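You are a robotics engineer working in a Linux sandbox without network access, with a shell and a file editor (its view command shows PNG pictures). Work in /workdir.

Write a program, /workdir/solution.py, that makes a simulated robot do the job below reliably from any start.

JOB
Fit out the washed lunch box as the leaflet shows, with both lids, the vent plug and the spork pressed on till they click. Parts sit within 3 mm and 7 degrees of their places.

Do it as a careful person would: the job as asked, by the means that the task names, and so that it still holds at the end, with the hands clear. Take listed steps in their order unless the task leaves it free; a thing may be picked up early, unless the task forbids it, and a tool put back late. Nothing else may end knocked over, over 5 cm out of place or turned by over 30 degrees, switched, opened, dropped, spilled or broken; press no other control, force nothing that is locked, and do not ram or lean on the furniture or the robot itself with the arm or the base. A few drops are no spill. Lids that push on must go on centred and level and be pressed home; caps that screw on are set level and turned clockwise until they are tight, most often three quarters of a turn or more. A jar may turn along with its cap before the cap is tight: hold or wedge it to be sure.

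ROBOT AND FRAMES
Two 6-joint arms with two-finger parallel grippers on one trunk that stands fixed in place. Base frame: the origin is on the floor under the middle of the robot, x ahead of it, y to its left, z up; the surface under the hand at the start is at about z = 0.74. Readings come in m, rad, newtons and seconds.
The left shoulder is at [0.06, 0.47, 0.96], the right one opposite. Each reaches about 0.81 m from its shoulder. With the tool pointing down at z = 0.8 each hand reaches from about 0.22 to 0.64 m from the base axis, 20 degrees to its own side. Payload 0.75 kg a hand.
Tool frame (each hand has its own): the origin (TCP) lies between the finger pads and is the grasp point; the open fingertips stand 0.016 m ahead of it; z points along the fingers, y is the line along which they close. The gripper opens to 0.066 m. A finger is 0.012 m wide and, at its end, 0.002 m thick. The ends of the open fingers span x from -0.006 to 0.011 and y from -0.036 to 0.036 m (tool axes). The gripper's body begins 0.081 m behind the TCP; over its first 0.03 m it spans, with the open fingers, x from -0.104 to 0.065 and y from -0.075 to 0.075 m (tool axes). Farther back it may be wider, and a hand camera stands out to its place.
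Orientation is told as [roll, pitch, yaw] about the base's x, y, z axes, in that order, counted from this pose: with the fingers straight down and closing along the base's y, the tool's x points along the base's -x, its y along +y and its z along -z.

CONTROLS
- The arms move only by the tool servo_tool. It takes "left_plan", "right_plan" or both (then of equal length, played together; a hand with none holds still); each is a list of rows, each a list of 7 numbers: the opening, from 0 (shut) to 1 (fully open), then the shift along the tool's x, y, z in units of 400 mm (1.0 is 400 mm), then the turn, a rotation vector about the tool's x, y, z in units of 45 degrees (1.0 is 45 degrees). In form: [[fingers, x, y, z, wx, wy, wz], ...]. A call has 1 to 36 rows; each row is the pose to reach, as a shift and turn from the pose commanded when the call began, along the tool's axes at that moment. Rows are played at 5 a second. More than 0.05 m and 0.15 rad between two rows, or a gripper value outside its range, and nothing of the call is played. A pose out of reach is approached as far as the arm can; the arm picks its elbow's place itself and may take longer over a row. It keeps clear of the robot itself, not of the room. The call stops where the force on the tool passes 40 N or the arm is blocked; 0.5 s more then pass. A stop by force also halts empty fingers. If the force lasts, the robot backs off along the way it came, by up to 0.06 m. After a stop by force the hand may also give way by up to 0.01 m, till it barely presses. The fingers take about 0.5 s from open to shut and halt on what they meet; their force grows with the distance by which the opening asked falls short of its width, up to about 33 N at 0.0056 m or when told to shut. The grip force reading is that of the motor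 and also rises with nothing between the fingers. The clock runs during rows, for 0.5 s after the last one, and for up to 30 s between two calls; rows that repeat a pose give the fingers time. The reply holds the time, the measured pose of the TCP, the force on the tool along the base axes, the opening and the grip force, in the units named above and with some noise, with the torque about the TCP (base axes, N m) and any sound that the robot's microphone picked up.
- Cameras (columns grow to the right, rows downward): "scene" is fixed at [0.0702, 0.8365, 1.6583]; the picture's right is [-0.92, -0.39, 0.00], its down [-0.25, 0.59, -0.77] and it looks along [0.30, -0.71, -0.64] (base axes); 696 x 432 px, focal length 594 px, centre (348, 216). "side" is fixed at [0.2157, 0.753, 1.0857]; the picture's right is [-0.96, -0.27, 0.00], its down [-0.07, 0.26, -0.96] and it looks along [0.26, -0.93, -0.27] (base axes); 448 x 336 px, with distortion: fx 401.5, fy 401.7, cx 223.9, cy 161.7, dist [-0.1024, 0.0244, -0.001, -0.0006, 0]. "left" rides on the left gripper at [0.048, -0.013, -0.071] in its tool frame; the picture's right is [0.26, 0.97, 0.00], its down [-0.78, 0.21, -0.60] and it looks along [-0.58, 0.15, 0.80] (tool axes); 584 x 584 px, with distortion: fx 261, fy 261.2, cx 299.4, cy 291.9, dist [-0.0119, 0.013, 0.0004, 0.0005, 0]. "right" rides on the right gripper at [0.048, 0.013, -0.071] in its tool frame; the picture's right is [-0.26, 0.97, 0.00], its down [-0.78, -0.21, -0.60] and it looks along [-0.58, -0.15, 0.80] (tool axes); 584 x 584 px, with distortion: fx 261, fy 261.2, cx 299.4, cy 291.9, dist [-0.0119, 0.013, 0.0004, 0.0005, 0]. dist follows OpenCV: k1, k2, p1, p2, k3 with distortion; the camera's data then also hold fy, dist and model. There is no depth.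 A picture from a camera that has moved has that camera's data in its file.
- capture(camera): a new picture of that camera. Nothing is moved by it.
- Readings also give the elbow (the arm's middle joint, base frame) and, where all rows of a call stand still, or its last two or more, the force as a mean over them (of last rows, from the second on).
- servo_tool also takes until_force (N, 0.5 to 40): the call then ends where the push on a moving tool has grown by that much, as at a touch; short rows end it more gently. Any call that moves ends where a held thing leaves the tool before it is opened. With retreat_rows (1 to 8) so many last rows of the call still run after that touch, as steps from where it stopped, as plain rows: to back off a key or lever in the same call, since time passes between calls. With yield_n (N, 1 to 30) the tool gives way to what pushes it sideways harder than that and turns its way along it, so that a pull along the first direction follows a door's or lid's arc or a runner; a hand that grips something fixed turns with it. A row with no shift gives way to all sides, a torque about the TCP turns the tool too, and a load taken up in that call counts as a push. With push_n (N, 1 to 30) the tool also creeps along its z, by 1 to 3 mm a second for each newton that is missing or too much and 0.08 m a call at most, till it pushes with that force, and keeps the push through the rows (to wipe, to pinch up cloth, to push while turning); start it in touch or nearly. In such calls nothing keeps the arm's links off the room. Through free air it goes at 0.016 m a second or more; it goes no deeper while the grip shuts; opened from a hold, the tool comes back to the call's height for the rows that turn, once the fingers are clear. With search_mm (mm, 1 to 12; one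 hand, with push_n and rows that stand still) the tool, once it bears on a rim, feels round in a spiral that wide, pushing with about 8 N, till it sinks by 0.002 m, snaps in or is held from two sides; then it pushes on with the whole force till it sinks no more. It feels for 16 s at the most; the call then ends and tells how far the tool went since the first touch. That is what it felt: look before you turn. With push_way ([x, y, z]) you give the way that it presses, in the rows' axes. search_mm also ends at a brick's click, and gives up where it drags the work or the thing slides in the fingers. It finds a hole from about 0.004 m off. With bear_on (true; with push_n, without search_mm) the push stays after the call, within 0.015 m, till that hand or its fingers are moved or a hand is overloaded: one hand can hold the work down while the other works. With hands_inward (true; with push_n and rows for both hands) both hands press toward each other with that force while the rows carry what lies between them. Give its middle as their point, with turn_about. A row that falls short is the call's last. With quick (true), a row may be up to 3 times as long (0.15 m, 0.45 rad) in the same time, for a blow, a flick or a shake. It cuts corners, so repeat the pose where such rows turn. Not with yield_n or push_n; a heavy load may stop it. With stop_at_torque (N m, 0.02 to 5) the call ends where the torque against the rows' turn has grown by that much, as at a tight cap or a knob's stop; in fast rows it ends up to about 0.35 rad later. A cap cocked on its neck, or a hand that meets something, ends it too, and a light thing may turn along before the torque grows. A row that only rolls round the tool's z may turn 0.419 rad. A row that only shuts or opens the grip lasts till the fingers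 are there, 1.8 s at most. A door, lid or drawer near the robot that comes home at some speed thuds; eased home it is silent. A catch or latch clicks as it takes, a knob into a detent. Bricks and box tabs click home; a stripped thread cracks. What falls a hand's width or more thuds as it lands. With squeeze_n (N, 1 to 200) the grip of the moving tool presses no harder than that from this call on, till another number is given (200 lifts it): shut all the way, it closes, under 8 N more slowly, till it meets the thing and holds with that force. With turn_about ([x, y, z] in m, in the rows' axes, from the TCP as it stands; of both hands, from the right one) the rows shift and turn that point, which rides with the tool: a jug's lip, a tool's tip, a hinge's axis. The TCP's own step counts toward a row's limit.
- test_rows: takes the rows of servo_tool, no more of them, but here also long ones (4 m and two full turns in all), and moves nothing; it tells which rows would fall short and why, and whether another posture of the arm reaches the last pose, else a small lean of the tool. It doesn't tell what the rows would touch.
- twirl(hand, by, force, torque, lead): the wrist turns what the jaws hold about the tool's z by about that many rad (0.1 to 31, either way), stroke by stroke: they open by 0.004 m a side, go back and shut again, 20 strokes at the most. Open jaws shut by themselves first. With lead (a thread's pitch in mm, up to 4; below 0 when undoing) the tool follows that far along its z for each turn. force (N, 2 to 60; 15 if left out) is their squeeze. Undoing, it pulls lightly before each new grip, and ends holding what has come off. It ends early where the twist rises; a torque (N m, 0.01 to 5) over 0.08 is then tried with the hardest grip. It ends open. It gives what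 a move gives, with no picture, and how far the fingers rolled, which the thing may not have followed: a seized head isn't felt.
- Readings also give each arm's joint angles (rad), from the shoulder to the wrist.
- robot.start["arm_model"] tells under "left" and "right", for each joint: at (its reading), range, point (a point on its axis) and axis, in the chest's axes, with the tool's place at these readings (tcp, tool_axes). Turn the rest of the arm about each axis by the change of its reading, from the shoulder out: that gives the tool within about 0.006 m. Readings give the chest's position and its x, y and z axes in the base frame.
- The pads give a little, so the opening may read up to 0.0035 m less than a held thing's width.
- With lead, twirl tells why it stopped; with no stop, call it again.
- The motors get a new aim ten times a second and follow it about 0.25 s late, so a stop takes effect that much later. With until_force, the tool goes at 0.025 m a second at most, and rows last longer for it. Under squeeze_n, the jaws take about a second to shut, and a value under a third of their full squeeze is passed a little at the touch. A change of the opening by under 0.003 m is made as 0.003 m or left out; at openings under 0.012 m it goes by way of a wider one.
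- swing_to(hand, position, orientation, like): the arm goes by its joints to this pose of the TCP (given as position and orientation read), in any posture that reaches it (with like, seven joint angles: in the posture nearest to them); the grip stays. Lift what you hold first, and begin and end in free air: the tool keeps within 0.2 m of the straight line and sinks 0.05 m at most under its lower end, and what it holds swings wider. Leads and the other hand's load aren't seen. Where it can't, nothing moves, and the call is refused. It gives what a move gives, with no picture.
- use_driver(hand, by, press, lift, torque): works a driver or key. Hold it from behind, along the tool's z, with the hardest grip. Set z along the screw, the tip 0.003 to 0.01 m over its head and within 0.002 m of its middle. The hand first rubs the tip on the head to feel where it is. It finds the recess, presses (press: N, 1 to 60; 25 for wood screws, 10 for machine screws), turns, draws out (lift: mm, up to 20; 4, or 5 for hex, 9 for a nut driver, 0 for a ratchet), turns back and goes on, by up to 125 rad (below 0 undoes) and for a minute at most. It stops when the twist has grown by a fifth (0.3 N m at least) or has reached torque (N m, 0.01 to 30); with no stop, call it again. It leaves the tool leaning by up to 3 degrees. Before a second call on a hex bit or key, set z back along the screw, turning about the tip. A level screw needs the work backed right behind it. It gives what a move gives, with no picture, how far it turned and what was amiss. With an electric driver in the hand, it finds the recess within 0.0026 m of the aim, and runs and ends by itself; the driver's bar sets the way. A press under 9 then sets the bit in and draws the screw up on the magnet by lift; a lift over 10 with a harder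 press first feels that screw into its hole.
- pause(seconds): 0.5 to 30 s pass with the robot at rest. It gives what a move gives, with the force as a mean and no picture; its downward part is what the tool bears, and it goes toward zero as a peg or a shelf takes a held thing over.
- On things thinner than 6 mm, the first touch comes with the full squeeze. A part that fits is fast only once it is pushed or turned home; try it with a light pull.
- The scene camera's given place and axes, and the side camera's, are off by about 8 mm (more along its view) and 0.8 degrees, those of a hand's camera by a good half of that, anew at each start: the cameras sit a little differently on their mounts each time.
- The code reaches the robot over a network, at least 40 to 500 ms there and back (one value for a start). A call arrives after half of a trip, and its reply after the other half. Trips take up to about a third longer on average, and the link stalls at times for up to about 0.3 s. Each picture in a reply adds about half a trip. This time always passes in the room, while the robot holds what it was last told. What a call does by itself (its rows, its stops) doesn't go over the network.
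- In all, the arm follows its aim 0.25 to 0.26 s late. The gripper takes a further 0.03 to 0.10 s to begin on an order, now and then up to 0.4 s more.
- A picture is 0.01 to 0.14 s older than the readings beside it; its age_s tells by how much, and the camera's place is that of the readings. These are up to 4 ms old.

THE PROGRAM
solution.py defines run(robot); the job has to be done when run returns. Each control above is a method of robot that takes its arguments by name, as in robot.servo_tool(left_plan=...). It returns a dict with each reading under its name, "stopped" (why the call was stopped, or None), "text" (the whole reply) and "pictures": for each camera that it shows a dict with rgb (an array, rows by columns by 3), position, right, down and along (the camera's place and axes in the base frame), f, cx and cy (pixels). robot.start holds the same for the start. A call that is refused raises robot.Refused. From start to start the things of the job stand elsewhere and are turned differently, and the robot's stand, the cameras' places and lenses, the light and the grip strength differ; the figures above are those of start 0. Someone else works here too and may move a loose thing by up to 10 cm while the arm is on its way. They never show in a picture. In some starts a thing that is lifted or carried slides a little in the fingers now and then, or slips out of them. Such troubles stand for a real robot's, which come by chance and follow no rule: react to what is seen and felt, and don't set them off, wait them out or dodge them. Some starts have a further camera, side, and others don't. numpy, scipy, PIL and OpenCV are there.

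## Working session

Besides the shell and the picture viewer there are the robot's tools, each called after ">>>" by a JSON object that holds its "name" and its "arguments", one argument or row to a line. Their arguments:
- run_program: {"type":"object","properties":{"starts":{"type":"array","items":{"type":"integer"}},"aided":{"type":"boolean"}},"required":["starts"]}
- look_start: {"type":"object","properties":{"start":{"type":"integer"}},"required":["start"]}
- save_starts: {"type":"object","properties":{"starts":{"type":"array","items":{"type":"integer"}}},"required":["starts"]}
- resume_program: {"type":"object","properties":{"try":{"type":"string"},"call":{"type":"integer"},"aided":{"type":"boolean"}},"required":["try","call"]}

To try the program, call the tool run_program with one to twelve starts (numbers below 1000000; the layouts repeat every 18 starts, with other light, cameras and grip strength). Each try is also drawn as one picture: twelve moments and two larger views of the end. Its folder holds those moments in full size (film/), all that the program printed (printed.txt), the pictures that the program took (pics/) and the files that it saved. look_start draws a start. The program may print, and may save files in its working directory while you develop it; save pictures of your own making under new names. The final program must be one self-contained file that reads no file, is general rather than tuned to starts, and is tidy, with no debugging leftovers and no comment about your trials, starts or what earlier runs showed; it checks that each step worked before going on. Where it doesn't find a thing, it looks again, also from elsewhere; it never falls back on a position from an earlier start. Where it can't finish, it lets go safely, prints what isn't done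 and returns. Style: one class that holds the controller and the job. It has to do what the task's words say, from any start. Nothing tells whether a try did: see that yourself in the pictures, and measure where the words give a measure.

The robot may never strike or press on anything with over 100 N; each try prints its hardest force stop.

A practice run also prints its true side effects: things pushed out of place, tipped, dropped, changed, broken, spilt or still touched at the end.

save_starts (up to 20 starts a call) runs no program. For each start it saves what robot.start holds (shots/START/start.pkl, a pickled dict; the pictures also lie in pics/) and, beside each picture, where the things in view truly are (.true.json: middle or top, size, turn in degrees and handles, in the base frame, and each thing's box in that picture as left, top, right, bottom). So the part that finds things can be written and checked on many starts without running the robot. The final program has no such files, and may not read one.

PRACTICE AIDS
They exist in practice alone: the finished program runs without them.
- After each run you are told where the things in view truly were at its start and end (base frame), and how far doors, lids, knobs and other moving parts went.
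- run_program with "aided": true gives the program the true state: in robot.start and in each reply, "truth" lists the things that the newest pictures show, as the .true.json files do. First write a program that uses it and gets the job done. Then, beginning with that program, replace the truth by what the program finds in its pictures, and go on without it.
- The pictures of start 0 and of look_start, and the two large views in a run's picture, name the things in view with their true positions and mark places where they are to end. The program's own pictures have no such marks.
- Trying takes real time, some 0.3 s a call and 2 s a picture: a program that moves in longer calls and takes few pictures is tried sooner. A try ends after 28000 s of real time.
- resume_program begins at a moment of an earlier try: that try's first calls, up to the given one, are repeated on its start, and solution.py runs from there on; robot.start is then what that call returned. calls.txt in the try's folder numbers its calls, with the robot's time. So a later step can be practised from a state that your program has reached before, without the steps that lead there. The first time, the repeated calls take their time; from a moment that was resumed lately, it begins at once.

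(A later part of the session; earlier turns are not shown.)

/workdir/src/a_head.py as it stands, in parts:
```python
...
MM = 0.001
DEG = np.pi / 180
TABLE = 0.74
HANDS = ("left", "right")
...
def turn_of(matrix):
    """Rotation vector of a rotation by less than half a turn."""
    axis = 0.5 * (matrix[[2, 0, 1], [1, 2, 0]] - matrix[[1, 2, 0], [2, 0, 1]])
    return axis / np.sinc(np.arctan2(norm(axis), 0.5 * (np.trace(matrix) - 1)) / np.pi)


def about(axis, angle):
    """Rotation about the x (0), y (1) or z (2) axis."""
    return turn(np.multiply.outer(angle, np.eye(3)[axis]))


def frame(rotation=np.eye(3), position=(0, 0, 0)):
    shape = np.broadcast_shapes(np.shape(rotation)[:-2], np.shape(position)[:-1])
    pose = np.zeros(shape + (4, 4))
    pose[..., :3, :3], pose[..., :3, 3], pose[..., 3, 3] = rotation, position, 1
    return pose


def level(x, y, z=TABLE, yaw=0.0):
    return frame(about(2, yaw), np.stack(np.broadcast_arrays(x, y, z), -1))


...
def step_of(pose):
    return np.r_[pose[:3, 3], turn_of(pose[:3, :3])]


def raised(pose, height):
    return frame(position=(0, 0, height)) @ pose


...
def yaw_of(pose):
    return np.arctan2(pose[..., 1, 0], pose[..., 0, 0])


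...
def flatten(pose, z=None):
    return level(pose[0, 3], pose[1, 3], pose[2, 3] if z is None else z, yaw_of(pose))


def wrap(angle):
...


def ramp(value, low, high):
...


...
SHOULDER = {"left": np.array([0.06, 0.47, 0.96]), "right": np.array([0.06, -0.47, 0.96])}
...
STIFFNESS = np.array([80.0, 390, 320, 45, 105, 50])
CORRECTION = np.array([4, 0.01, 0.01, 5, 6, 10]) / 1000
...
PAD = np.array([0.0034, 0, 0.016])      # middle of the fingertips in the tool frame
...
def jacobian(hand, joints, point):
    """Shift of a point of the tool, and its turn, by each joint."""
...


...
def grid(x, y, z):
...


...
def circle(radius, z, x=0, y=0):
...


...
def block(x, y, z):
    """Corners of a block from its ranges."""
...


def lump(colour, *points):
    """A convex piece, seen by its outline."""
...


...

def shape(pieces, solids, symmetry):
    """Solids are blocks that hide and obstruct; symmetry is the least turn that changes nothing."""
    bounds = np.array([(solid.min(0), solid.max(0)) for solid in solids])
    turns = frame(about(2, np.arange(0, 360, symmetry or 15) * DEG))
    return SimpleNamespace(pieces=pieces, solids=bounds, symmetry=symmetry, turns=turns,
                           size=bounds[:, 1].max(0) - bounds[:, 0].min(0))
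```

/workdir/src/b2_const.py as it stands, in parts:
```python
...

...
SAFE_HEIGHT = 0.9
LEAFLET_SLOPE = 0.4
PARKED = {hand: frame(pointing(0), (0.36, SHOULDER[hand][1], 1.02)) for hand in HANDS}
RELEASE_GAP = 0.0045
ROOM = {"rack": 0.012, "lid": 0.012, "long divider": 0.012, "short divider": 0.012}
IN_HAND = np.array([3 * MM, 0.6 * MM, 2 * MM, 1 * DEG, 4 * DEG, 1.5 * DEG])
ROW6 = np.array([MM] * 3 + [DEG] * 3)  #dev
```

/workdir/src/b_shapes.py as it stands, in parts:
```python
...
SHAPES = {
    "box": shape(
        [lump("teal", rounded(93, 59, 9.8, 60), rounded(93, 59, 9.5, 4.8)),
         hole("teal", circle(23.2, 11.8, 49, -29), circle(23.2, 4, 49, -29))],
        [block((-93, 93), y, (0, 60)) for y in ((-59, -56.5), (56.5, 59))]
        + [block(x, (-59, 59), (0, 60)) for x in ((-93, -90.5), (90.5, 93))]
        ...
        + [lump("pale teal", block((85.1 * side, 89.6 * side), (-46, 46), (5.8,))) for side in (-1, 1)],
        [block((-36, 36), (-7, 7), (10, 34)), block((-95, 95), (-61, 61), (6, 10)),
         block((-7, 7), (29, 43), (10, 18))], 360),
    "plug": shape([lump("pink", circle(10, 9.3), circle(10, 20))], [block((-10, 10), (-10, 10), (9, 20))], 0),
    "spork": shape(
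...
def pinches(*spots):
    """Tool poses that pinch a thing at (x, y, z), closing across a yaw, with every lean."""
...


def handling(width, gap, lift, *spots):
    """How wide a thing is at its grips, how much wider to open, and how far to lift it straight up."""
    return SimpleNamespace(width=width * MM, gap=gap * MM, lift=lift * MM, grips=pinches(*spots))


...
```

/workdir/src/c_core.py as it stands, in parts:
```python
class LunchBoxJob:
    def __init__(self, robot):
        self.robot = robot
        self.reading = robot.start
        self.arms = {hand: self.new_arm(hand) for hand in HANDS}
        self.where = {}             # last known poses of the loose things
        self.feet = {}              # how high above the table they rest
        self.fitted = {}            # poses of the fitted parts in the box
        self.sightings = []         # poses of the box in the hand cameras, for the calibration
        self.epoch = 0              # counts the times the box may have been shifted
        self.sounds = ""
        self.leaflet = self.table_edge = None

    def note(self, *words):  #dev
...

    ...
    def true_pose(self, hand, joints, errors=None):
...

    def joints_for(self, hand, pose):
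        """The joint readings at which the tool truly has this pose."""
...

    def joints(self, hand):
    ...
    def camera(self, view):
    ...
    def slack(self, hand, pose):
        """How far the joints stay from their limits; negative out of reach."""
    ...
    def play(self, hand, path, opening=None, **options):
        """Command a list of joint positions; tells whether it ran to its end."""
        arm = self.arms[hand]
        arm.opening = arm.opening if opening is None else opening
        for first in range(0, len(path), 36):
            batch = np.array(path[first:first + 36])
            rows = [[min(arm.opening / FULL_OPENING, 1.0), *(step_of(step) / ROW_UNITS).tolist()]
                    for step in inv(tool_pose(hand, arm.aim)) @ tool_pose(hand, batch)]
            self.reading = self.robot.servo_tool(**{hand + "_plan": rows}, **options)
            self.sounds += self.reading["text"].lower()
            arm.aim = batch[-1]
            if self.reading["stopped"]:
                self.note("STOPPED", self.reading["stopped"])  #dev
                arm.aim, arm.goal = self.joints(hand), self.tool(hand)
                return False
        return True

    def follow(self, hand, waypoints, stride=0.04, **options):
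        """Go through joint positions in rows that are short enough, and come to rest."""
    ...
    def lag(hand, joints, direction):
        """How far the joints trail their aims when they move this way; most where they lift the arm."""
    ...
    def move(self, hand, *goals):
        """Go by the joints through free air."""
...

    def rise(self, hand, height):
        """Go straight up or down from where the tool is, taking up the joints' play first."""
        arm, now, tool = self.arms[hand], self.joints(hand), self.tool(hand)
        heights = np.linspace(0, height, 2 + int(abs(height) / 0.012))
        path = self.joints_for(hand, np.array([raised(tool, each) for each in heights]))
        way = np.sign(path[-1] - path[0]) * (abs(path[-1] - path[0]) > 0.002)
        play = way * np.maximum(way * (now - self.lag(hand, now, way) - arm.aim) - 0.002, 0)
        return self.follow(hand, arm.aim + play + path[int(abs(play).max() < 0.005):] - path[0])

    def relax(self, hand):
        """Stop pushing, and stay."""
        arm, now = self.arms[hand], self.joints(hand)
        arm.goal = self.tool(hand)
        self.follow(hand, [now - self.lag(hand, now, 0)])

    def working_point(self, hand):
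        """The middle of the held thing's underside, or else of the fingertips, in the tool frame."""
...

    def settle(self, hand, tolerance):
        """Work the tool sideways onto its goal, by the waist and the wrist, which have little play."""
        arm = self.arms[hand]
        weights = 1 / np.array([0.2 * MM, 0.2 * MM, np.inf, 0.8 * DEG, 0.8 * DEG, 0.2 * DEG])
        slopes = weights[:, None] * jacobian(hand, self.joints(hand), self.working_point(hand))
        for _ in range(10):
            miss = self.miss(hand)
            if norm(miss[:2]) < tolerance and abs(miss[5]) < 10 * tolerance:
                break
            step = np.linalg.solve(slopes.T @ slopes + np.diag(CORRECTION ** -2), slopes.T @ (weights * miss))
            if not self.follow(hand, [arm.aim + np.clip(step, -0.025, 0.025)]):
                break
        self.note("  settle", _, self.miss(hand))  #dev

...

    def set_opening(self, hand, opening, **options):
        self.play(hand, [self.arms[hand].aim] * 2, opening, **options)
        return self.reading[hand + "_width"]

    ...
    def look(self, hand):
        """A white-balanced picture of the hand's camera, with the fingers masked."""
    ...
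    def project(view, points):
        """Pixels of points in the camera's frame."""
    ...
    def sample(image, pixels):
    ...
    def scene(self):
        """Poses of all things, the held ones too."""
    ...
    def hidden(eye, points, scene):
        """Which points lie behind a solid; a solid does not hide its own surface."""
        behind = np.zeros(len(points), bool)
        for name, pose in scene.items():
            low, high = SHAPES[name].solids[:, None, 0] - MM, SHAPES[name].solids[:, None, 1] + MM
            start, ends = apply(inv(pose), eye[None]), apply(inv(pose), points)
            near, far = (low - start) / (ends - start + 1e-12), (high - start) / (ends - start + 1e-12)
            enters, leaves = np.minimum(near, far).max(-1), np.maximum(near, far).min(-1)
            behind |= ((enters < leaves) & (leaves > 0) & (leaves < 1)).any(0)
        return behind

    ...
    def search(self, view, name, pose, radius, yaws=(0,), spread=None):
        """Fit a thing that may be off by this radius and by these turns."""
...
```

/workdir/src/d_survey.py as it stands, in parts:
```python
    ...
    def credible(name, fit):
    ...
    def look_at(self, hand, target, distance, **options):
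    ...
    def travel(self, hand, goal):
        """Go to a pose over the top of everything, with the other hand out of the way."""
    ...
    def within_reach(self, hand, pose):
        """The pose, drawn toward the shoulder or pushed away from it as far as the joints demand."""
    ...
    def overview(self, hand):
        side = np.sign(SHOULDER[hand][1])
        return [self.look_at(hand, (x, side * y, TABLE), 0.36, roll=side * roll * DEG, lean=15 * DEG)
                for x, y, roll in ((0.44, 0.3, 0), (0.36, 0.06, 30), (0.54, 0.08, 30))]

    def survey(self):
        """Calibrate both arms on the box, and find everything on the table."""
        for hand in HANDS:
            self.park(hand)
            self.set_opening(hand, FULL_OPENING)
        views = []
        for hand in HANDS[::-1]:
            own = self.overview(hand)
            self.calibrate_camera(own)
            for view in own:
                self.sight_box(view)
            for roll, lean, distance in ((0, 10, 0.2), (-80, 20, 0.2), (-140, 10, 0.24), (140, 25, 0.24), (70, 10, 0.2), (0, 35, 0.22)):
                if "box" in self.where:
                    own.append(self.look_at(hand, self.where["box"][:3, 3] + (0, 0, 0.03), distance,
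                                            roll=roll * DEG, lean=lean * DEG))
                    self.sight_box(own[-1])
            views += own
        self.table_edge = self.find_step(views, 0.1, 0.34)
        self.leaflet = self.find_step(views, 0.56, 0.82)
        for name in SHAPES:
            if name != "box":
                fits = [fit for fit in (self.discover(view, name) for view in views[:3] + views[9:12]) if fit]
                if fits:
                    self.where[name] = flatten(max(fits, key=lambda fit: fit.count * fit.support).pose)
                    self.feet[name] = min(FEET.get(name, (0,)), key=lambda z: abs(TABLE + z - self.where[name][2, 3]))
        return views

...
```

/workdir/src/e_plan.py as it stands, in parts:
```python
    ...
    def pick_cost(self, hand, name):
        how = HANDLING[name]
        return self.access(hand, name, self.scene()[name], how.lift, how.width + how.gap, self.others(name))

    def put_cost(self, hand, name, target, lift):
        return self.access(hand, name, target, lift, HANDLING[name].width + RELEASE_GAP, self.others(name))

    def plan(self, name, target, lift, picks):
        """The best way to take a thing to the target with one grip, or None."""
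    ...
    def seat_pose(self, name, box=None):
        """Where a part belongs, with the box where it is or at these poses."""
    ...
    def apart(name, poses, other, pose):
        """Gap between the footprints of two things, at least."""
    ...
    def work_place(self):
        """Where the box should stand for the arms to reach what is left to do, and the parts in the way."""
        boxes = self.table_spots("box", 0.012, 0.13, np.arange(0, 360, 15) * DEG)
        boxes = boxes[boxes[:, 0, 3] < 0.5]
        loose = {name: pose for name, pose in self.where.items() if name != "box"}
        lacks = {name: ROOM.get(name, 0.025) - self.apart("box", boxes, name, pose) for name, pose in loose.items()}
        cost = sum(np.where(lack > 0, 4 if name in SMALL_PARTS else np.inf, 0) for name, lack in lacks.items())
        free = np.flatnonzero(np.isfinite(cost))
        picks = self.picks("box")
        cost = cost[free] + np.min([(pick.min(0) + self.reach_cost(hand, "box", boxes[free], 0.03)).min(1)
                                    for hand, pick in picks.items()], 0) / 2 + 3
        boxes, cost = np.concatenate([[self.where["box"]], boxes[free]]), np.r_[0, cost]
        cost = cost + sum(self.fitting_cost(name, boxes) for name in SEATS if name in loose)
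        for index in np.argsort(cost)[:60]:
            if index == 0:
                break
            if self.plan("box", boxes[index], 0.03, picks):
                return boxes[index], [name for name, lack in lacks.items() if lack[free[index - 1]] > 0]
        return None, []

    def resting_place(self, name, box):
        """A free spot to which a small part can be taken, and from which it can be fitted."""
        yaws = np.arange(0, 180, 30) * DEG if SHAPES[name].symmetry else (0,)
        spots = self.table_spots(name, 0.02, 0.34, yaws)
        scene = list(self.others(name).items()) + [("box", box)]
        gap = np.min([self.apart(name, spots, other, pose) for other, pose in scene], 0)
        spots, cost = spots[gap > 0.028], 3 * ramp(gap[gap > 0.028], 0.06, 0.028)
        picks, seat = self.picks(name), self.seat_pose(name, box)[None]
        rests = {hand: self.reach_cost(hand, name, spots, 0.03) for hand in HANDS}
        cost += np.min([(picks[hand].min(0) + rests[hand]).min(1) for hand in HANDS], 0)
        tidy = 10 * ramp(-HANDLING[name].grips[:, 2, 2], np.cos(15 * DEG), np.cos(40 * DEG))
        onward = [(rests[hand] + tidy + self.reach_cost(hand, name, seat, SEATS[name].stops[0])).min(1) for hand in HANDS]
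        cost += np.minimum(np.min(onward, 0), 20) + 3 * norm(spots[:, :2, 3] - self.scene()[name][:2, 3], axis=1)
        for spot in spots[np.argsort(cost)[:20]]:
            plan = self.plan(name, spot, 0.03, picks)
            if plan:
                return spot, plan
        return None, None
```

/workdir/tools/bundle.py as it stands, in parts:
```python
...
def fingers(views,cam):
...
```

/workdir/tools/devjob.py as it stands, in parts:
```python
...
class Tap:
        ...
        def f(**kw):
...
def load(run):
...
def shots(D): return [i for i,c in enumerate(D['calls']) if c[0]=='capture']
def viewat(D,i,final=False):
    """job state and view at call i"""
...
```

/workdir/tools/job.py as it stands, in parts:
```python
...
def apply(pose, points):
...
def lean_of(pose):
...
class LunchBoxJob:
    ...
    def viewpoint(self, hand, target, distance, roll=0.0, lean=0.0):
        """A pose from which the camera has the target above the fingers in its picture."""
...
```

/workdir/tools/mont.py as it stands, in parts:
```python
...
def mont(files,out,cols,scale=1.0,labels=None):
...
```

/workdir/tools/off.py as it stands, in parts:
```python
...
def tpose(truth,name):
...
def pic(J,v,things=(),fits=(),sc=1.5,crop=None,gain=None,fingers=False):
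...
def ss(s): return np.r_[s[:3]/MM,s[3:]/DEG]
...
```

View /workdir/view/a.png

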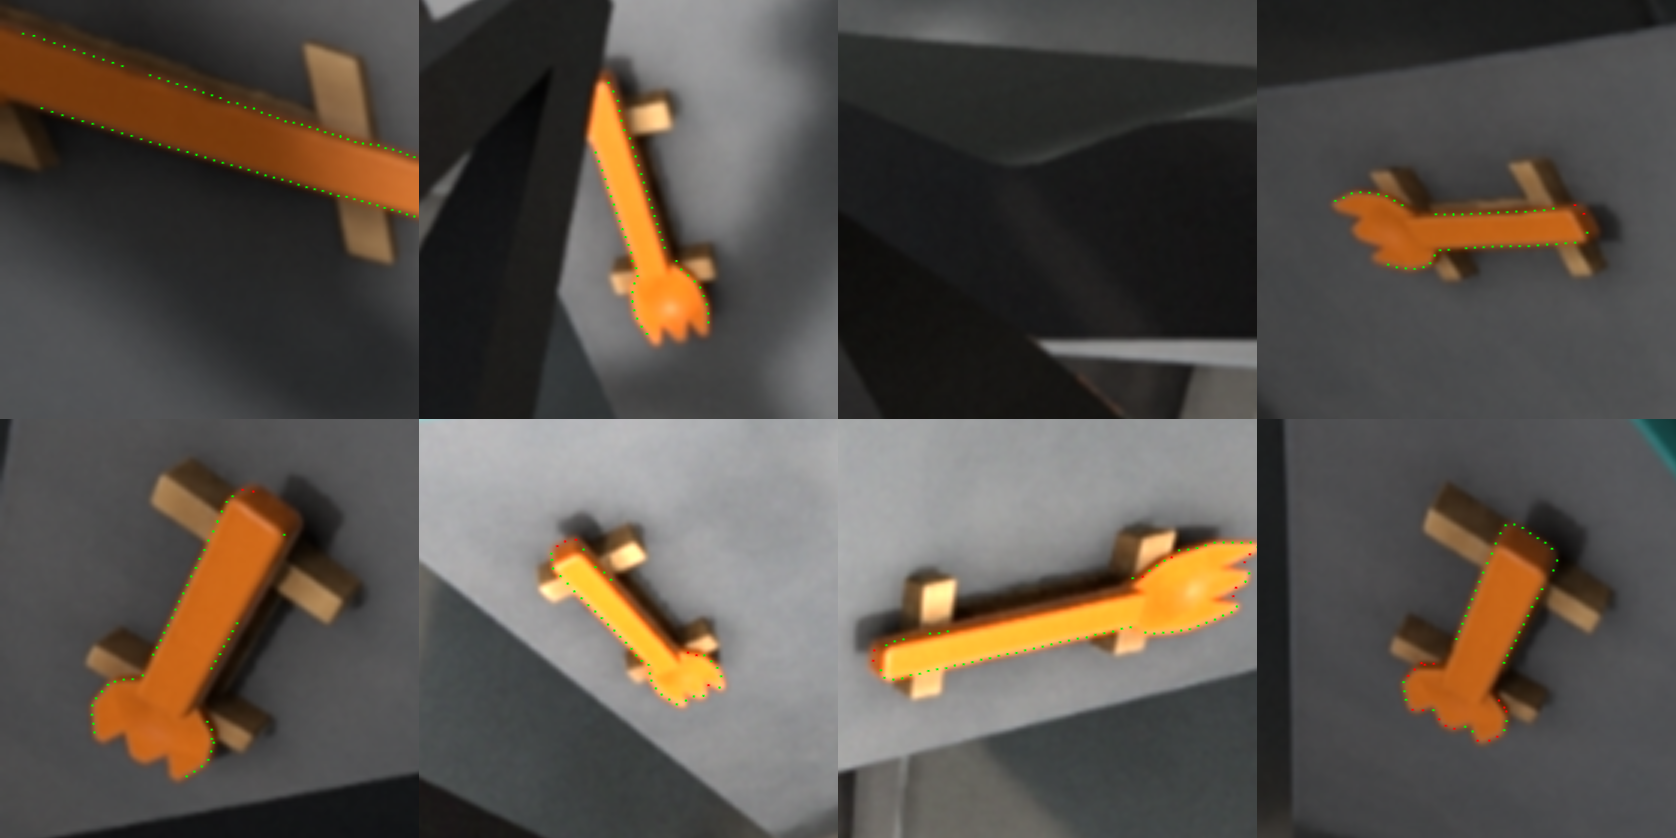

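```bash
cd /workdir/tools; cat > t14.py <<'E'
from devjob import *
D=load('013');V={}
for i in shots(D)[:18]:
    J,v,tr=viewat(D,i,True);V[v.hand]=v
J.leaflet=None
for h in HANDS: J.arms[h].errors[:]=0
x,y=np.meshgrid(np.arange(.26,.661,.02),np.arange(-.54,.421,.02),indexing='ij');P=np.stack([x,y,0*x+.75],-1)
ring=np.array([(0,0,0),(.05,0,0),(-.05,0,0),(0,.05,0),(0,-.05,0)])
def cover(h,t,d,roll,lean):
    pose=J.viewpoint(h,np.array([*t,TABLE]),d,roll*DEG,lean*DEG);v=V[h];v.joints=J.joints_for(h,pose);C=J.camera(v)
    Q=apply(inv(C),(P[:,:,None]+ring).reshape(-1,3));uv=J.project(v,Q);ok=((uv>4)&(uv<580)).all(1)&(J.sample(v.fingers,uv)[:,0]==0)&(norm(Q,axis=1)<.48)&(uv[:,1]<400)
    return ok.reshape(*x.shape,5).all(-1),pose
def show(c):
    for r in c[::-1]: print(''.join('.123456789'[k] for k in r[::-1]))
for L in ([(0.44, 0.3, 0), (0.36, 0.06, 30), (0.54, 0.08, 30)],[(.33,.33,30),(.46,.33,15),(.58,.28,15),(.33,.06,45),(.46,.04,45),(.58,.06,30)],[(.35,.32,30),(.54,.3,15),(.35,.06,45),(.54,.06,30)]):
    c=0
    for h in HANDS:
        s=np.sign(SHOULDER[h][1])
        for a,b,r in L:
            k,p=cover(h,(a,s*b),.36,s*r,15);c=c+k*1
            if s>0: print(p[:3,3]*100,end=' ')
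    print();show(c)
E
python3 t14.py
```

```text
[ 37.   33.1 101.9] [ 31.4  12.1 101.9] [ 48.   12.8 101.9] 
.....1111.11111111111122111111.1.................
....1111111111111112222211111111.....11..........
...11111111111111112222222211111...11111.........
11222222111111112211222222211111111222222........
112222222221111222222222222211112222222221..11...
111222222222111222222222222211122222222221111111.
1111222223321133333222223332211122222222111111111
1111122333332243333334333332311122332221111111111
1111123333333343333444443333322223333311111111111
1111123333333333322444442222222333333221111111111
1111122333322222221222222211112233332221111111111
1111122222222222221122222332222222222211111111111
111111222222222223222222233222222222221111111111.
1111112222222222233222223333222222222111111111...
...1111222222222223222223333222222222111.........
.......11222223333322222333332222211.............
........1111112233322222233221111111.............
..........11112222222222222221111................
..............122222222222221....................
..............111111121111111....................
..............11...........11....................
[ 26.1  36.4 101.9] [ 38.7  35.5 101.9] [ 50.7  30.6 101.9] [ 28.7  12.3 101.9] [ 40.7   9.5 101.9] [ 51.9  10.7 101.9] 
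1111222222222222221222222332112211222221111...11.
1111222222222234432222223444322222222221111111111
1223333222222244444334434444422222223333221111111
2222333333232244444434455444422222233333222111111
2222233333333444445534455444432222233332222112111
2222234433344544445554455555333223333322222222111
2222234444444565434444444455643223333222222222111
2222333444433355443444443445533223343332222222221
2222322233333344433332333344343333322232222222211
2222334332223444433344433344332222223333222212111
2222244443234444443334444444433223323332222211111
2222334444445444443334444544444223333432222211111
2223333444444432334444444332344223444333222212111
2223333343333333223344433333333233443333222222111
2221222223333334322222222334333333322222222222111
1111122222332223322222222233222333222221111111121
1111112222222233322222222233322222222211111111111
1111112222222233222222222223322222222111111111111
1111111222222122222222222222212222222111111111111
1111111121111122222222222222221111221111111111111
111111..11111111111.....11111111111..111111111111
[ 28.1  35.4 101.9] [ 46.7  32.5 101.9] [ 30.4  12.1 101.9] [ 48.1  10.9 101.9] 
11111122221211111111122221111111..11111111.1.....
11111222222222221112222221111111111222111111.....
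11112222222222222122222222331111122222211111...11
1112222222222223221222222333222222222222111111111
1111222222222233332222222333322222222222111111111
1111222222222233333222223333322222222221111111111
1111122222222344433222223344432222222221111111111
1111112222232344444432334444432222222211111111111
2222222333223443333334433333432222233222222211111
2222233333112222233334444332211113232222222111111
2222222222122211111112222111111..111112222211111.
1112222222222221112222222221222..1122222111..21..
1112222222222222111222222223222112222222211111...
1111222222222223322222222233222222222222111111...
1111222222222223322222222233322222222221111111111
1111122222222233332222222333322222222221111111111
1111112222222233222222222223322222222211111111111
1111111222222122222222222222212222222111111111111
1111111222111222222222222222221112221111111111111
111111..11111111111.....11111111111..111111111111
111.....................................111111111
```

```bash
cd /workdir/src; python3 - <<'E'
s=open('c_core.py').read()
old=s[s.index("    def rise(self"):s.index("    def relax(self")]
new='''    def rise(self, hand, height, steer=0):
        """Go straight up or down from where the tool is, taking up the joints' play first."""
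        arm, now, tool = self.arms[hand], self.joints(hand), self.tool(hand)
        heights = np.linspace(0, height, 2 + int(abs(height) / 0.012))
        path = self.joints_for(hand, np.array([raised(tool, each) for each in heights]))
        way = np.sign(path[-1] - path[0]) * (abs(path[-1] - path[0]) > 0.002)
        play = way * np.maximum(way * (now - self.lag(hand, now, way) - arm.aim) - 0.002, 0)
        return self.follow(hand, arm.aim + steer + play + path[int(abs(play).max() < 0.005):] - path[0])

'''
s=s.replace(old,new)
old=s[s.index("    def settle(self"):s.index("    def set_opening(self")]
new='''    def steering(self, hand):
        """The step of the waist and the wrist, which have little play, that brings the tool over its goal."""
        weights = 1 / np.array([0.2 * MM, 0.2 * MM, np.inf, 0.8 * DEG, 0.8 * DEG, 0.2 * DEG])
        slopes = weights[:, None] * jacobian(hand, self.joints(hand), self.working_point(hand))
        miss = self.miss(hand)
        step = np.linalg.solve(slopes.T @ slopes + np.diag(CORRECTION ** -2), slopes.T @ (weights * miss))
        return np.clip(step, -0.025, 0.025) * (0.6 + 0.4 * ramp(norm(miss[:2]), 1.5 * MM, 4 * MM))

    def lower(self, hand, goal, tolerance, stride=0.015):
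        """Come down onto a goal from straight above, steering on the way; false if the tool is held up."""
        arm, resting, behind = self.arms[hand], False, 0.0
        arm.goal, free = goal, min(self.reading[hand + "_wrist_force"][2], 3)
        for _ in range(40):  #dev
            miss = self.miss(hand)
            height, off = -miss[2], max(norm(miss[:2]), 0.1 * abs(miss[5])) / tolerance
            if height > 0.002 and off < 1.3 + height / 0.006:
                step = min(stride, max(height - 0.006, 0.003), height - 0.0005)
                if not self.rise(hand, -step, self.steering(hand)):
                    return False
                short, force = step - height - self.miss(hand)[2], self.reading[hand + "_wrist_force"][2]
                resting, behind = False, max(0.0, 0.8 * behind + short)
                self.note("    down", self.miss(hand), self.reading[hand + "_wrist_force"])  #dev
                if behind > 0.008 or (behind > 0.0025 and force > free + 4):
                    return False
                free = force if behind < 0.001 else free
            elif off > 1:
                now, step = self.joints(hand), self.steering(hand)
                step[1:3] = 0 if resting else (now - self.lag(hand, now, 0) - arm.aim)[1:3]
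                self.follow(hand, [arm.aim + step])
                resting, tolerance = True, 1.08 * tolerance
            else:
                break
        self.note("  lowered", _, self.miss(hand))  #dev
        return True

    def approach(self, hand, goal, tolerance, stride=0.015):
        """Get over a goal through free air, and come down onto it."""
        self.arms[hand].goal = goal
        miss = self.miss(hand)
        if norm(miss[:2]) > 0.005 or norm(miss[3:]) > 2.5 * DEG or miss[2] > 0.003:
            self.move(hand, self.within_reach(hand, raised(goal, max(0.01, -miss[2]))))
        return self.lower(hand, goal, tolerance, stride)

'''.replace("range(40):  #dev","range(40):")
s=s.replace(old,new)
s=s.replace('''                arm.aim, arm.goal = self.joints(hand), self.tool(hand)
                return False''','''                arm.aim, arm.goal = self.joints(hand), self.tool(hand)
                if arm.held and "left the tool" in self.reading["stopped"]:
                    raise RuntimeError(f"the {arm.held} slipped out of the fingers")
                return False''')
s=s.replace('''SHAPES[name].solids[:, None, 0] - MM, SHAPES[name].solids[:, None, 1] + MM''','''SHAPES[name].opaque[:, None, 0] - MM, SHAPES[name].opaque[:, None, 1] + MM''')
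s=s.replace('''            self.sounds += self.reading["text"].lower()
''','''            self.snaps += self.reading["text"].count("snap")
            if "heard" in self.reading["text"]: self.note(self.reading["text"][self.reading["text"].index("heard"):])  #dev
''').replace('''        self.sounds = ""
''','''        self.snaps = 0              # clicks heard so far
''')
open('c_core.py','w').write(s)

s=open('a_head.py').read()
s=s.replace('''def shape(pieces, solids, symmetry):
    """Solids are blocks that hide and obstruct; symmetry is the least turn that changes nothing."""
    bounds = np.array([(solid.min(0), solid.max(0)) for solid in solids])
''','''def shape(pieces, solids, symmetry, glass=()):
    """Solids are blocks that hide and obstruct, glass only obstructs; symmetry is the least turn
    that changes nothing."""
    bounds = np.array([(solid.min(0), solid.max(0)) for solid in (*solids, *glass)])
''').replace("solids=bounds, symmetry","solids=bounds, opaque=bounds[:len(solids)], symmetry")
open('a_head.py','w').write(s)

s=open('b_shapes.py').read()
s=s.replace('''        [block((-36, 36), (-7, 7), (10, 34)), block((-95, 95), (-61, 61), (6, 10)),
         block((-7, 7), (29, 43), (10, 18))], 360),''','''        [block((-36, 36), (-7, 7), (10, 34)), block((-7, 7), (29, 43), (10, 18))], 360,
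        glass=[block((-95, 95), (-61, 61), (6, 10))]),''')
s=s.replace('''shape([lump("pink", circle(10, 9.3), circle(10, 20))], [block((-10, 10), (-10, 10), (9, 20))], 0),''','''shape([lump("pink", circle(10, 9.3), circle(10, 20)), lump("pink", circle(6.6, 0), circle(6.6, 9.3))],
                  [block((-10, 10), (-10, 10), (9, 20))], 0),''')
old=s[s.index("def handling("):]
new='''def handling(width, gap, release, *spots):
    """How wide a thing is at its grips, and how much wider the fingers open to take it and to let it go."""
    return SimpleNamespace(width=width * MM, gap=gap * MM, release=release * MM, grips=pinches(*spots))


HANDLING = {
    "box": handling(2.5, 16, 9, *((x, y, 44, yaw) for x in (-40, -16, 34) for y in (-57.8, 57.8) for yaw in (0, 180)),
                    *((x, y, 44, yaw) for x, y in ((-91.8, 0), (91.8, 26)) for yaw in (-90, 90))),
    "pot": handling(38, 16, 8, (0, 0, 28, 0)),
    "pot lid": handling(45, 14, 8, (0, 0, 6.5, 0)),
    "long divider": handling(3, 16, 10, (0, 0, 43, 0), (0, 0, 43, 180)),
    "short divider": handling(3, 16, 4.5, (0, 0, 44, 0)),
    "ice pack": handling(42, 14, 9, (0, 0, 12, 90)),
    "lid": handling(14, 16, 10, (0, 0, 20, 0), (0, 0, 20, 180)),
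    "plug": handling(20, 16, 8, (0, 0, 15.5, 0)),
    "spork": handling(13, 14, 8, (-14, 0, 8, 0), (-14, 0, 8, 180)),
}


def seat(host, x, y, z, yaw, stops, skew=0, clicks=False):
    """A part's place in its host, and the heights above it at which it is lined up. A part that
    is as long as its gap passes the rim skewed."""
    return SimpleNamespace(host=host, pose=level(x * MM, y * MM, z * MM, yaw * DEG),
                           stops=np.array(stops) * MM, skew=skew * DEG, clicks=clicks)


# in the leaflet's order
SEATS = {
    "pot": seat("box", 49, -29, 4, 0, (66, 15)),
    "pot lid": seat("box", 49, -29, 36, 0, (35, 15), clicks=True),
    "long divider": seat("box", 8, 0, 4, 90, (64, 50, 32), skew=16),
    "short divider": seat("box", 50, 0, 4, 0, (64, 51, 30), skew=20),
    "ice pack": seat("box", -43, 0, 4, 0, (66, 15)),
    "lid": seat("box", 0, 0, 54, 0, (45, 13), clicks=True),
    "plug": seat("lid", 0, 36, 9, 0, (30, 15), clicks=True),
    "spork": seat("lid", 0, -36, 10, 0, (30, 14), clicks=True),
}
SMALL_PARTS = ("pot", "pot lid", "ice pack", "plug")
'''
s=s.replace(old,new)
open('b_shapes.py','w').write(s)

s=open('b2_const.py').read()
s=s.replace("RELEASE_GAP = 0.0045\n","LIFT = 0.03\n")
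s=s.replace("IN_HAND = np.array([3 * MM, 0.6 * MM, 2 * MM, 1 * DEG, 4 * DEG, 1.5 * DEG])\n","""IN_HAND = np.array([1 * MM, 0.6 * MM, 0.5 * MM, 0.7 * DEG, 0.7 * DEG, 1 * DEG])
SLIPPED = np.array([3 * MM, 1 * MM, 3 * MM, 1.5 * DEG, 8 * DEG, 2 * DEG])
""")
open('b2_const.py','w').write(s)

s=open('e_plan.py').read()
s=s.replace("how.lift","LIFT").replace("HANDLING[name].width + RELEASE_GAP","HANDLING[name].width + HANDLING[name].release").replace(", 0.03, picks",", LIFT, picks").replace("boxes[free], 0.03)","boxes[free], LIFT)").replace("spots, 0.03)","spots, LIFT)")
open('e_plan.py','w').write(s)

s=open('d_survey.py').read()
s=s.replace("((0.44, 0.3, 0), (0.36, 0.06, 30), (0.54, 0.08, 30))","((0.35, 0.32, 30), (0.54, 0.3, 15), (0.54, 0.06, 30), (0.35, 0.06, 45))").replace("views[:3] + views[9:12]","views[:4] + views[10:14]")
open('d_survey.py','w').write(s)
E
cat > f_hand.py <<'E'

    # ------------------------------------------------------------ handling

    def track(self, view, name, radius=0.012):
        """Update a thing's pose from a picture; tells whether it is there."""
        foot = self.fitted[name][2, 3] if name in self.fitted else self.feet.get(name, 0)
        fit = self.search(view, name, flatten(self.scene()[name], TABLE + foot), radius)
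        self.note("track", name, fit.count, fit.support, step_of(inv(self.scene()[name]) @ fit.pose), fit.doubt)  #dev
        if not self.credible(name, fit):
            return False
        if name in self.fitted:
            self.where["box"] = fit.pose @ inv(self.fitted[name])
        else:
            self.where[name] = fit.pose
        return True

    def turned_round(self, view, name):
        """Tell the ends of a thing apart; true if they had been mistaken."""
        if SHAPES[name].symmetry != 360:
            return False
        fits = [self.fit(view, name, self.where[name] @ frame(about(2, flip))) for flip in (0, np.pi)]
        self.note("flip", [(f.count, round(float(f.support), 2)) for f in fits])  #dev
        if fits[1].count * fits[1].support <= fits[0].count * fits[0].support + 2:
            return False
        self.where[name] = fits[1].pose
        return True

    def check_grip(self, view):
        """Measure how the held thing lies in the fingers; tells whether it has slid there."""
        arm, tool = self.arms[view.hand], self.true_pose(view.hand, view.joints)
        pads = tool @ frame(position=PAD - (0, 0, 0.003))

        def refit(shift, tilt, spread):
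            start = pads @ frame(about(1, tilt), shift)
            return self.fit(view, arm.held, start @ inv(pads) @ tool @ inv(arm.grip), spread, pivot=start)

        steady = refit(np.zeros(3), 0, IN_HAND)
        slips = [(np.zeros(3), 0)] if steady.support > 0.75 else [
            (np.array([x, 0, z]) * MM, tilt * DEG) for x in (0, -5, 5) for z in (0, -5, 5) for tilt in (0, -9, 9)]
        loose = max((refit(*slip, SLIPPED) for slip in slips), key=lambda fit: fit.count * fit.support)
        slid = loose.count * loose.support > 1.15 * steady.count * steady.support + 2
        fit = loose if slid else steady
        self.note("grip", arm.held, steady.count, steady.support, steady.step, "SLID" if slid else "|", loose.count, loose.support, step_of(inv(pads) @ loose.pose @ arm.grip @ inv(tool) @ pads))  #dev
        if not self.credible(arm.held, fit):
            raise RuntimeError(f"the {arm.held} is not seen in the fingers")
        spin = 0 if SHAPES[arm.held].symmetry else yaw_of(arm.grip @ inv(tool) @ fit.pose)
        arm.grip = frame(about(2, spin)) @ inv(fit.pose) @ tool
        return slid

    def holds(self, hand):
        return abs(self.reading[hand + "_width"] - HANDLING[self.arms[hand].held].width + 0.001) < 0.002

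    def pick(self, name, plan):
        hand, arm, how = plan.hand, self.arms[plan.hand], HANDLING[name]
        self.where[name], goal = plan.source, plan.source @ plan.grip
        self.travel(hand, raised(goal, SAFE_HEIGHT - goal[2, 3]))
        self.set_opening(hand, how.width + how.gap)
        self.move(hand, raised(goal, LIFT))
        view = self.look(hand)
        if not self.track(view, name) or self.turned_round(view, name):
            raise RuntimeError(f"the {name} does not lie as expected")
        goal = self.where[name] @ plan.grip
        self.approach(hand, raised(goal, LIFT - 0.012), 2 * MM)
        if not self.lower(hand, goal, 1 * MM):
            raise RuntimeError(f"the fingers do not get down beside the {name}")
        self.relax(hand)
        before = self.tool(hand)
        width = self.set_opening(hand, 0)
        grip = inv(self.where[name]) @ self.tool(hand)
        along = (inv(goal) @ before)[:3, 3] * (1, 0, 1)
        tilt = turn_of((inv(plan.grip) @ grip)[:3, :3])[1]
        arm.held, arm.grip = name, plan.grip @ frame(about(1, tilt), along)
        self.note("closed", width / MM, np.r_[along], tilt / DEG, self.reading[hand + "_gripper_force"])  #dev
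        if not self.holds(hand):
            raise RuntimeError(f"the fingers did not close on the {name}")
        del self.where[name]
        self.rise(hand, LIFT)
        arm.goal = raised(goal, LIFT)
        self.check_grip(self.look(hand))

    def carry(self, hand, target):
        """Take the held thing, level and over the top of everything, to above the target."""
        arm, shoulder = self.arms[hand], SHOULDER[hand]
        start, goal = arm.goal, target @ arm.grip
        height = max(SAFE_HEIGHT - 0.02, goal[2, 3] + 0.012)
        first, last = (self.joints_for(hand, pose) for pose in (start, goal))
        swing = yaw_of(target @ inv(start @ inv(arm.grip)))
        rough = (last - first)[0] - (last - first)[5]
        swing = rough + wrap(swing - rough)
        share = np.linspace(0, 1, 4 + int(abs(swing) / 0.2))
        ends = [complex(*(pose[:2, 3] - shoulder[:2])) for pose in (start, goal)]
        spots = ends[0] * (ends[1] / ends[0]) ** share
        poses = frame(about(2, swing * (share - 1)) @ goal[:3, :3],
                      np.c_[spots.real + shoulder[0], spots.imag + shoulder[1], np.full(len(share), height)])
        return self.move(hand, *(self.within_reach(hand, pose) for pose in poses))

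    def sight(self, hand, radius=0.012):
        """Look at the held part and its host; tells whether the part has slid in the fingers. The box
        shows through its lid only while the two are well apart."""
        view, name = self.look(hand), self.arms[hand].held
        slid, host = self.check_grip(view), SEATS[name].host
        veiled = name == "lid" and (self.scene()[name] - self.seat_pose(name))[2, 3] < 0.03
        if not veiled and not self.track(view, host, radius):
            raise RuntimeError(f"the {host} is not where it was")
        return slid

    def line_up(self, hand, offset, height):
        """Hold the part at this height over its place, as the camera sees the two."""
        arm = self.arms[hand]
        for _ in range(4):
            self.approach(hand, raised(self.seat_pose(arm.held) @ offset, height) @ arm.grip, 0.8 * MM)
            self.sight(hand)
            arm.goal = raised(self.seat_pose(arm.held) @ offset, height) @ arm.grip
            miss = self.miss(hand)
            self.note("line up", height / MM, miss)  #dev
            if norm(miss[:2]) < 2 * MM and norm(miss[3:]) < 2.5 * DEG:
                self.lower(hand, arm.goal, 0.7 * MM)
                return
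        raise RuntimeError(f"the {arm.held} does not line up with its place")

    def height_over_seat(self, hand):
        """How far the highest point of the held part's underside is above its place."""
        name = self.arms[hand].held
        corners = grid((-500, 500), (-500, 500), 0) * SHAPES[name].size
        return apply(inv(self.seat_pose(name)) @ self.scene()[name], corners)[:, 2].max()

    def slide_in(self, hand, offset):
        """Bring the part down to its place, looking on the way; tells whether it got there."""
        arm, place = self.arms[hand], SEATS[self.arms[hand].held]

        def goal(height, skew=0.0):
            return raised(self.seat_pose(arm.held) @ offset @ frame(about(2, skew)), height) @ arm.grip

        if place.skew:
            skew = max((-place.skew, place.skew), key=lambda skew: self.slack(hand, goal(place.stops[0], skew)))
            self.line_up(hand, offset @ frame(about(2, skew)), place.stops[0])
            if not self.lower(hand, goal(place.stops[1], skew), 1 * MM, 0.004):
                return False
            self.move(hand, goal(place.stops[1]))
            self.sight(hand)
            self.lower(hand, goal(place.stops[1]), 0.6 * MM, 0.003)
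            if not self.lower(hand, goal(place.stops[2]), 1.5 * MM, 0.003) or self.sight(hand):
                return False
        else:
            self.line_up(hand, offset, place.stops[1])
        self.lower(hand, goal(-0.008), 3 * MM, 0.004 if place.skew else 0.003)
        self.sight(hand)
        self.note("sunk", self.height_over_seat(hand) / MM, step_of(inv(self.seat_pose(arm.held) @ offset) @ self.scene()[arm.held]))  #dev
        return self.height_over_seat(hand) < 0.004

    def press(self, hand, most):
        """Push straight down, harder and harder, till it clicks."""
        arm, snaps, start = self.arms[hand], self.snaps, self.tool(hand)[2, 3]
        give = -jacobian(hand, self.joints(hand), self.working_point(hand))[2] / STIFFNESS
        for _ in range(14):
            wanted = most - self.reading[hand + "_wrist_force"][2]
            if self.snaps > snaps or wanted < 1 or self.tool(hand)[2, 3] < start - 0.005:
                break
            if not self.follow(hand, [arm.aim + min(wanted, 5) * give]):
                break
            self.note("  press", self.miss(hand), self.reading[hand + "_wrist_force"])  #dev

    def release(self, hand):
        """Let go and draw the hand up; returns where the thing was left."""
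        arm, how = self.arms[hand], HANDLING[self.arms[hand].held]
        self.relax(hand)
        pose = arm.goal @ inv(arm.grip)
        arm.held = arm.grip = None
        self.set_opening(hand, how.width + how.release)
        self.rise(hand, 0.045)
        arm.goal = raised(arm.goal, 0.045)
        return pose

    def push_home(self, hand, name):
        """Press with the shut fingertips on the top of the part under them."""
        arm = self.arms[hand]
        self.set_opening(hand, 0)
        top = self.scene()[name][2, 3] + SHAPES[name].solids[:, 1, 2].max()
        goal = raised(arm.goal, top - apply(arm.goal, PAD[None])[0, 2])
        self.approach(hand, raised(goal, 0.009), 1 * MM)
        self.lower(hand, raised(goal, -0.008), 3 * MM, 0.003)
        self.press(hand, 38)
        self.relax(hand)
        self.rise(hand, LIFT)
        arm.goal = raised(goal, LIFT)

    def insert(self, hand, name, turned):
        arm, place, snaps = self.arms[hand], SEATS[name], self.snaps
        hover = raised(self.seat_pose(name) @ turned, place.stops[0])
        if name == "lid":
            hover = frame(position=0.04 * (hover @ arm.grip)[:3, 0] * (1, 1, 0)) @ hover
        self.carry(hand, hover)
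        self.sight(hand, 0.03)
        if name != "lid" and not place.skew:
            self.approach(hand, raised(self.seat_pose(name) @ turned, place.stops[0]) @ arm.grip, 1.5 * MM)
        for x, y in ((0, 0), (0, 0), (1, 0), (-1, 0), (0, 1), (0, -1)):
            if self.slide_in(hand, level(x * MM, y * MM, 0) @ turned):
                break
            self.note("BLOCKED")  #dev
            self.rise(hand, place.stops[0 if place.skew else 1] + 0.006 - (self.scene()[name] - self.seat_pose(name))[2, 3])
        else:
            raise RuntimeError(f"the {name} does not go into its place")
        if place.clicks and self.snaps == snaps:
            self.press(hand, 22)
        self.release(hand)
        self.fitted[name] = inv(self.where["box"]) @ self.seat_pose(name)
        if place.clicks and self.snaps == snaps:
            self.push_home(hand, name)
        self.note("snaps", self.snaps - snaps)  #dev

    def shift(self, name, target, plan):
        """Take a thing to another place on the table."""
        hand, arm = plan.hand, self.arms[plan.hand]
        self.pick(name, plan)
        self.carry(hand, target @ plan.turn)
        self.check_grip(self.look(hand))
        goal = target @ plan.turn @ arm.grip
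        self.approach(hand, raised(goal, 0.008), 2 * MM)
        self.lower(hand, raised(goal, -0.008), 4 * MM, 0.003)
        self.where[name] = flatten(self.release(hand), TABLE)
        return self.track(self.look(hand), name)

    def inspect(self, name):
        """Look at a thing from close by, and tell its ends apart."""
        target = self.where[name][:3, 3]
        hand = min(HANDS, key=lambda hand: norm(target - SHOULDER[hand]))
        view = self.look_at(hand, target + (0, 0, 0.02), 0.15)
        if not self.track(view, name, 0.03):
            return False
        self.turned_round(view, name)
        return True
E
sh ../tools/build.sh; cd ../tools; cat > t15.py <<'E'
from devjob import *
D=load('013')
for i in (167,171):
    J,v,tr=viewat(D,i-1);J.robot=SimpleNamespace(calls=[0]*i);J.track(v,'long divider');J.turned_round(v,'long divider')
for i in (84,182,195,198,224,233,246,317,333,382,388):
    J,v,tr=viewat(D,i-1);J.robot=SimpleNamespace(calls=[0]*i);t=time.time()
    try:J.check_grip(v)
    except RuntimeError as e:print(e)
    print('%.1fs'%(time.time()-t))
for i in (319,333):
    J,v,tr=viewat(D,i-1);J.robot=SimpleNamespace(calls=[0]*i);J.track(v,'box',.04)
E
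python3 t15.py
```

```text
[167] track long divider 156 0.9 [-0.1  0.3  0.6  0.   0.1 -0.1] [0.1 0.1 0.3 0.1 0.2 0.1]
[167] flip [(158, 0.9), (144, 0.84)]
[171] track long divider 153 0.91 [ 0.2 -0.  -0.9  0.  -0.2 -0. ] [0.1 0.1 0.4 0.1 0.2 0.1]
[171] flip [(154, 0.91), (112, 0.67)]
[84] grip pot 135 0.88 [-0.   0.1  0.1 -0.1  0.4  0. ] | 136 0.88 [ 0.3  0.  -0.2 -0.   0.8 -0.3]
0.1s
[182] grip long divider 94 0.81 [ 0.1  0.  -0.1 -0.  -0.1  0. ] | 95 0.82 [ 0.1  0.  -0.2 -0.1 -0.1  0. ]
0.1s
[195] grip long divider 97 0.84 [-0.2  0.1  0.2  0.   1.1 -0.2] | 74 0.84 [-0.6  0.5  2.3  0.2  2.5 -0.4]
0.1s
[198] grip long divider 29 0.29 [-1.4  0.5  0.1 -0.4 -0.5  0.3] SLID 101 0.88 [ 1.1 -3.   7.   0.8 -1.1  0.1]
0.9s
[224] grip short divider 64 0.77 [ 0.   0.  -0.2 -0.1  0.   0.1] | 63 0.76 [ 0.4 -0.2 -2.  -0.1 -0.3 -0. ]
0.1s
[233] grip short divider 65 0.78 [ 0.   0.1 -0.3 -0.   0.6 -0.2] | 65 0.78 [ 0.3 -0.1 -2.5 -0.   0.9 -0.6]
0.1s
[246] grip short divider 64 0.75 [ 0.   0.1 -0.2  0.   0.5 -0.1] | 63 0.75 [ 0.3 -0.1 -1.9  0.   0.7 -0.4]
0.1s
[317] grip lid 334 0.9 [-0.6  0.2 -1.1 -0.   0.4  0.2] | 332 0.89 [-0.6  0.2 -1.2 -0.   0.3  0.2]
0.2s
[333] grip lid 301 0.8 [ 0.   0.  -0.1 -0.3  0.1 -0.1] | 305 0.81 [ 0.   0.  -0.1 -0.3  0.1 -0.1]
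0.2s
[382] grip plug 23 0.59 [ 0.2  0.3 -0.2 -0.1 -0.6  0.2] SLID 36 0.9 [ -1.1  -0.3   4.7   1.  -16.7  -0.4]
0.7s
[388] grip plug 25 0.68 [ 0.  -0.   0.   0.  -0.1 -0.1] SLID 38 0.9 [  0.1  -0.4   1.5   0.7 -11.3  -0.6]
0.7s
[319] track box 40 0.3 [-1.5 -8.7 -0.   0.  -0.   3.1] [0.4 0.2 0.4 0.3 0.3 0.2]
[333] track box 28 0.24 [-9.1  2.3 -0.9 -0.   0.2  3.2] [0.3 0.6 0.4 0.3 0.3 0.4]
```

```bash
cd /workdir/tools; cat > t15.py <<'E'
from devjob import *
D=load('013');ims=[]
for i in (362,382,388):
    J,v,tr=viewat(D,i-1);J.robot=SimpleNamespace(calls=[0]*i);print([t for t in tr if 'plug' in t['name']])
    P=J.scene()['plug'];print(P[:3,3]*1000,lean_of(P)/DEG);uv=J.project(v,apply(inv(J.camera(v))@P,np.array([[0,0,.01]])))[0]
    ims.append(pic(J,v,things=[('plug',P)],sc=5,gain=4 if i>370 else 2,crop=(uv[0]-55,uv[1]-55,uv[0]+55,uv[1]+55))[:549,:549])
for i in (319,333):
    J,v,tr=viewat(D,i-1);J.robot=SimpleNamespace(calls=[0]*i);T=tpose(tr,'box')
    f=J.search(v,'box',T,.01);print(f.count,f.support,ss(step_of(inv(T)@f.pose)),ss(f.doubt));ims.append(pic(J,v,fits=[f],sc=1.2,crop=(20,0,480,460))[:549,:549])
mont(ims,'../view/a.png',3)
E
python3 t15.py
```

```text
[{'name': 'vent plug', 'centre': [0.611, -0.097, 0.75], 'size': [0.02, 0.02, 0.02], 'yaw': -93.0, 'tilt': 0, 'foot_top_z': [0.74, 0.76]}]
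[617.7 -99.3 739.8] 0.0942745175935914
[{'name': 'vent plug', 'centre': [0.61, -0.097, 0.781], 'size': [0.02, 0.02, 0.02], 'yaw': -93.0, 'tilt': 0, 'foot_top_z': [0.771, 0.791]}]
[617.7 -98.8 771. ] 0.24542943902819903
[{'name': 'vent plug', 'centre': [0.379, -0.036, 0.835], 'size': [0.02, 0.02, 0.02], 'yaw': -91.0, 'tilt': 4, 'foot_top_z': [0.824, 0.846]}]
[387.6 -37.8 824.9] 1.598073581316433
46 0.24864864864864866 [-15.   -5.8  -0.   -0.   -0.   -3.3] [9.9 0.6 0.7 0.3 0.3 0.2]
17 0.11409395973154363 [-14.6  -1.2   0.2   0.1  -0.   11.3] [0.8 0.8 0.7 0.3 0.3 0.8]
```

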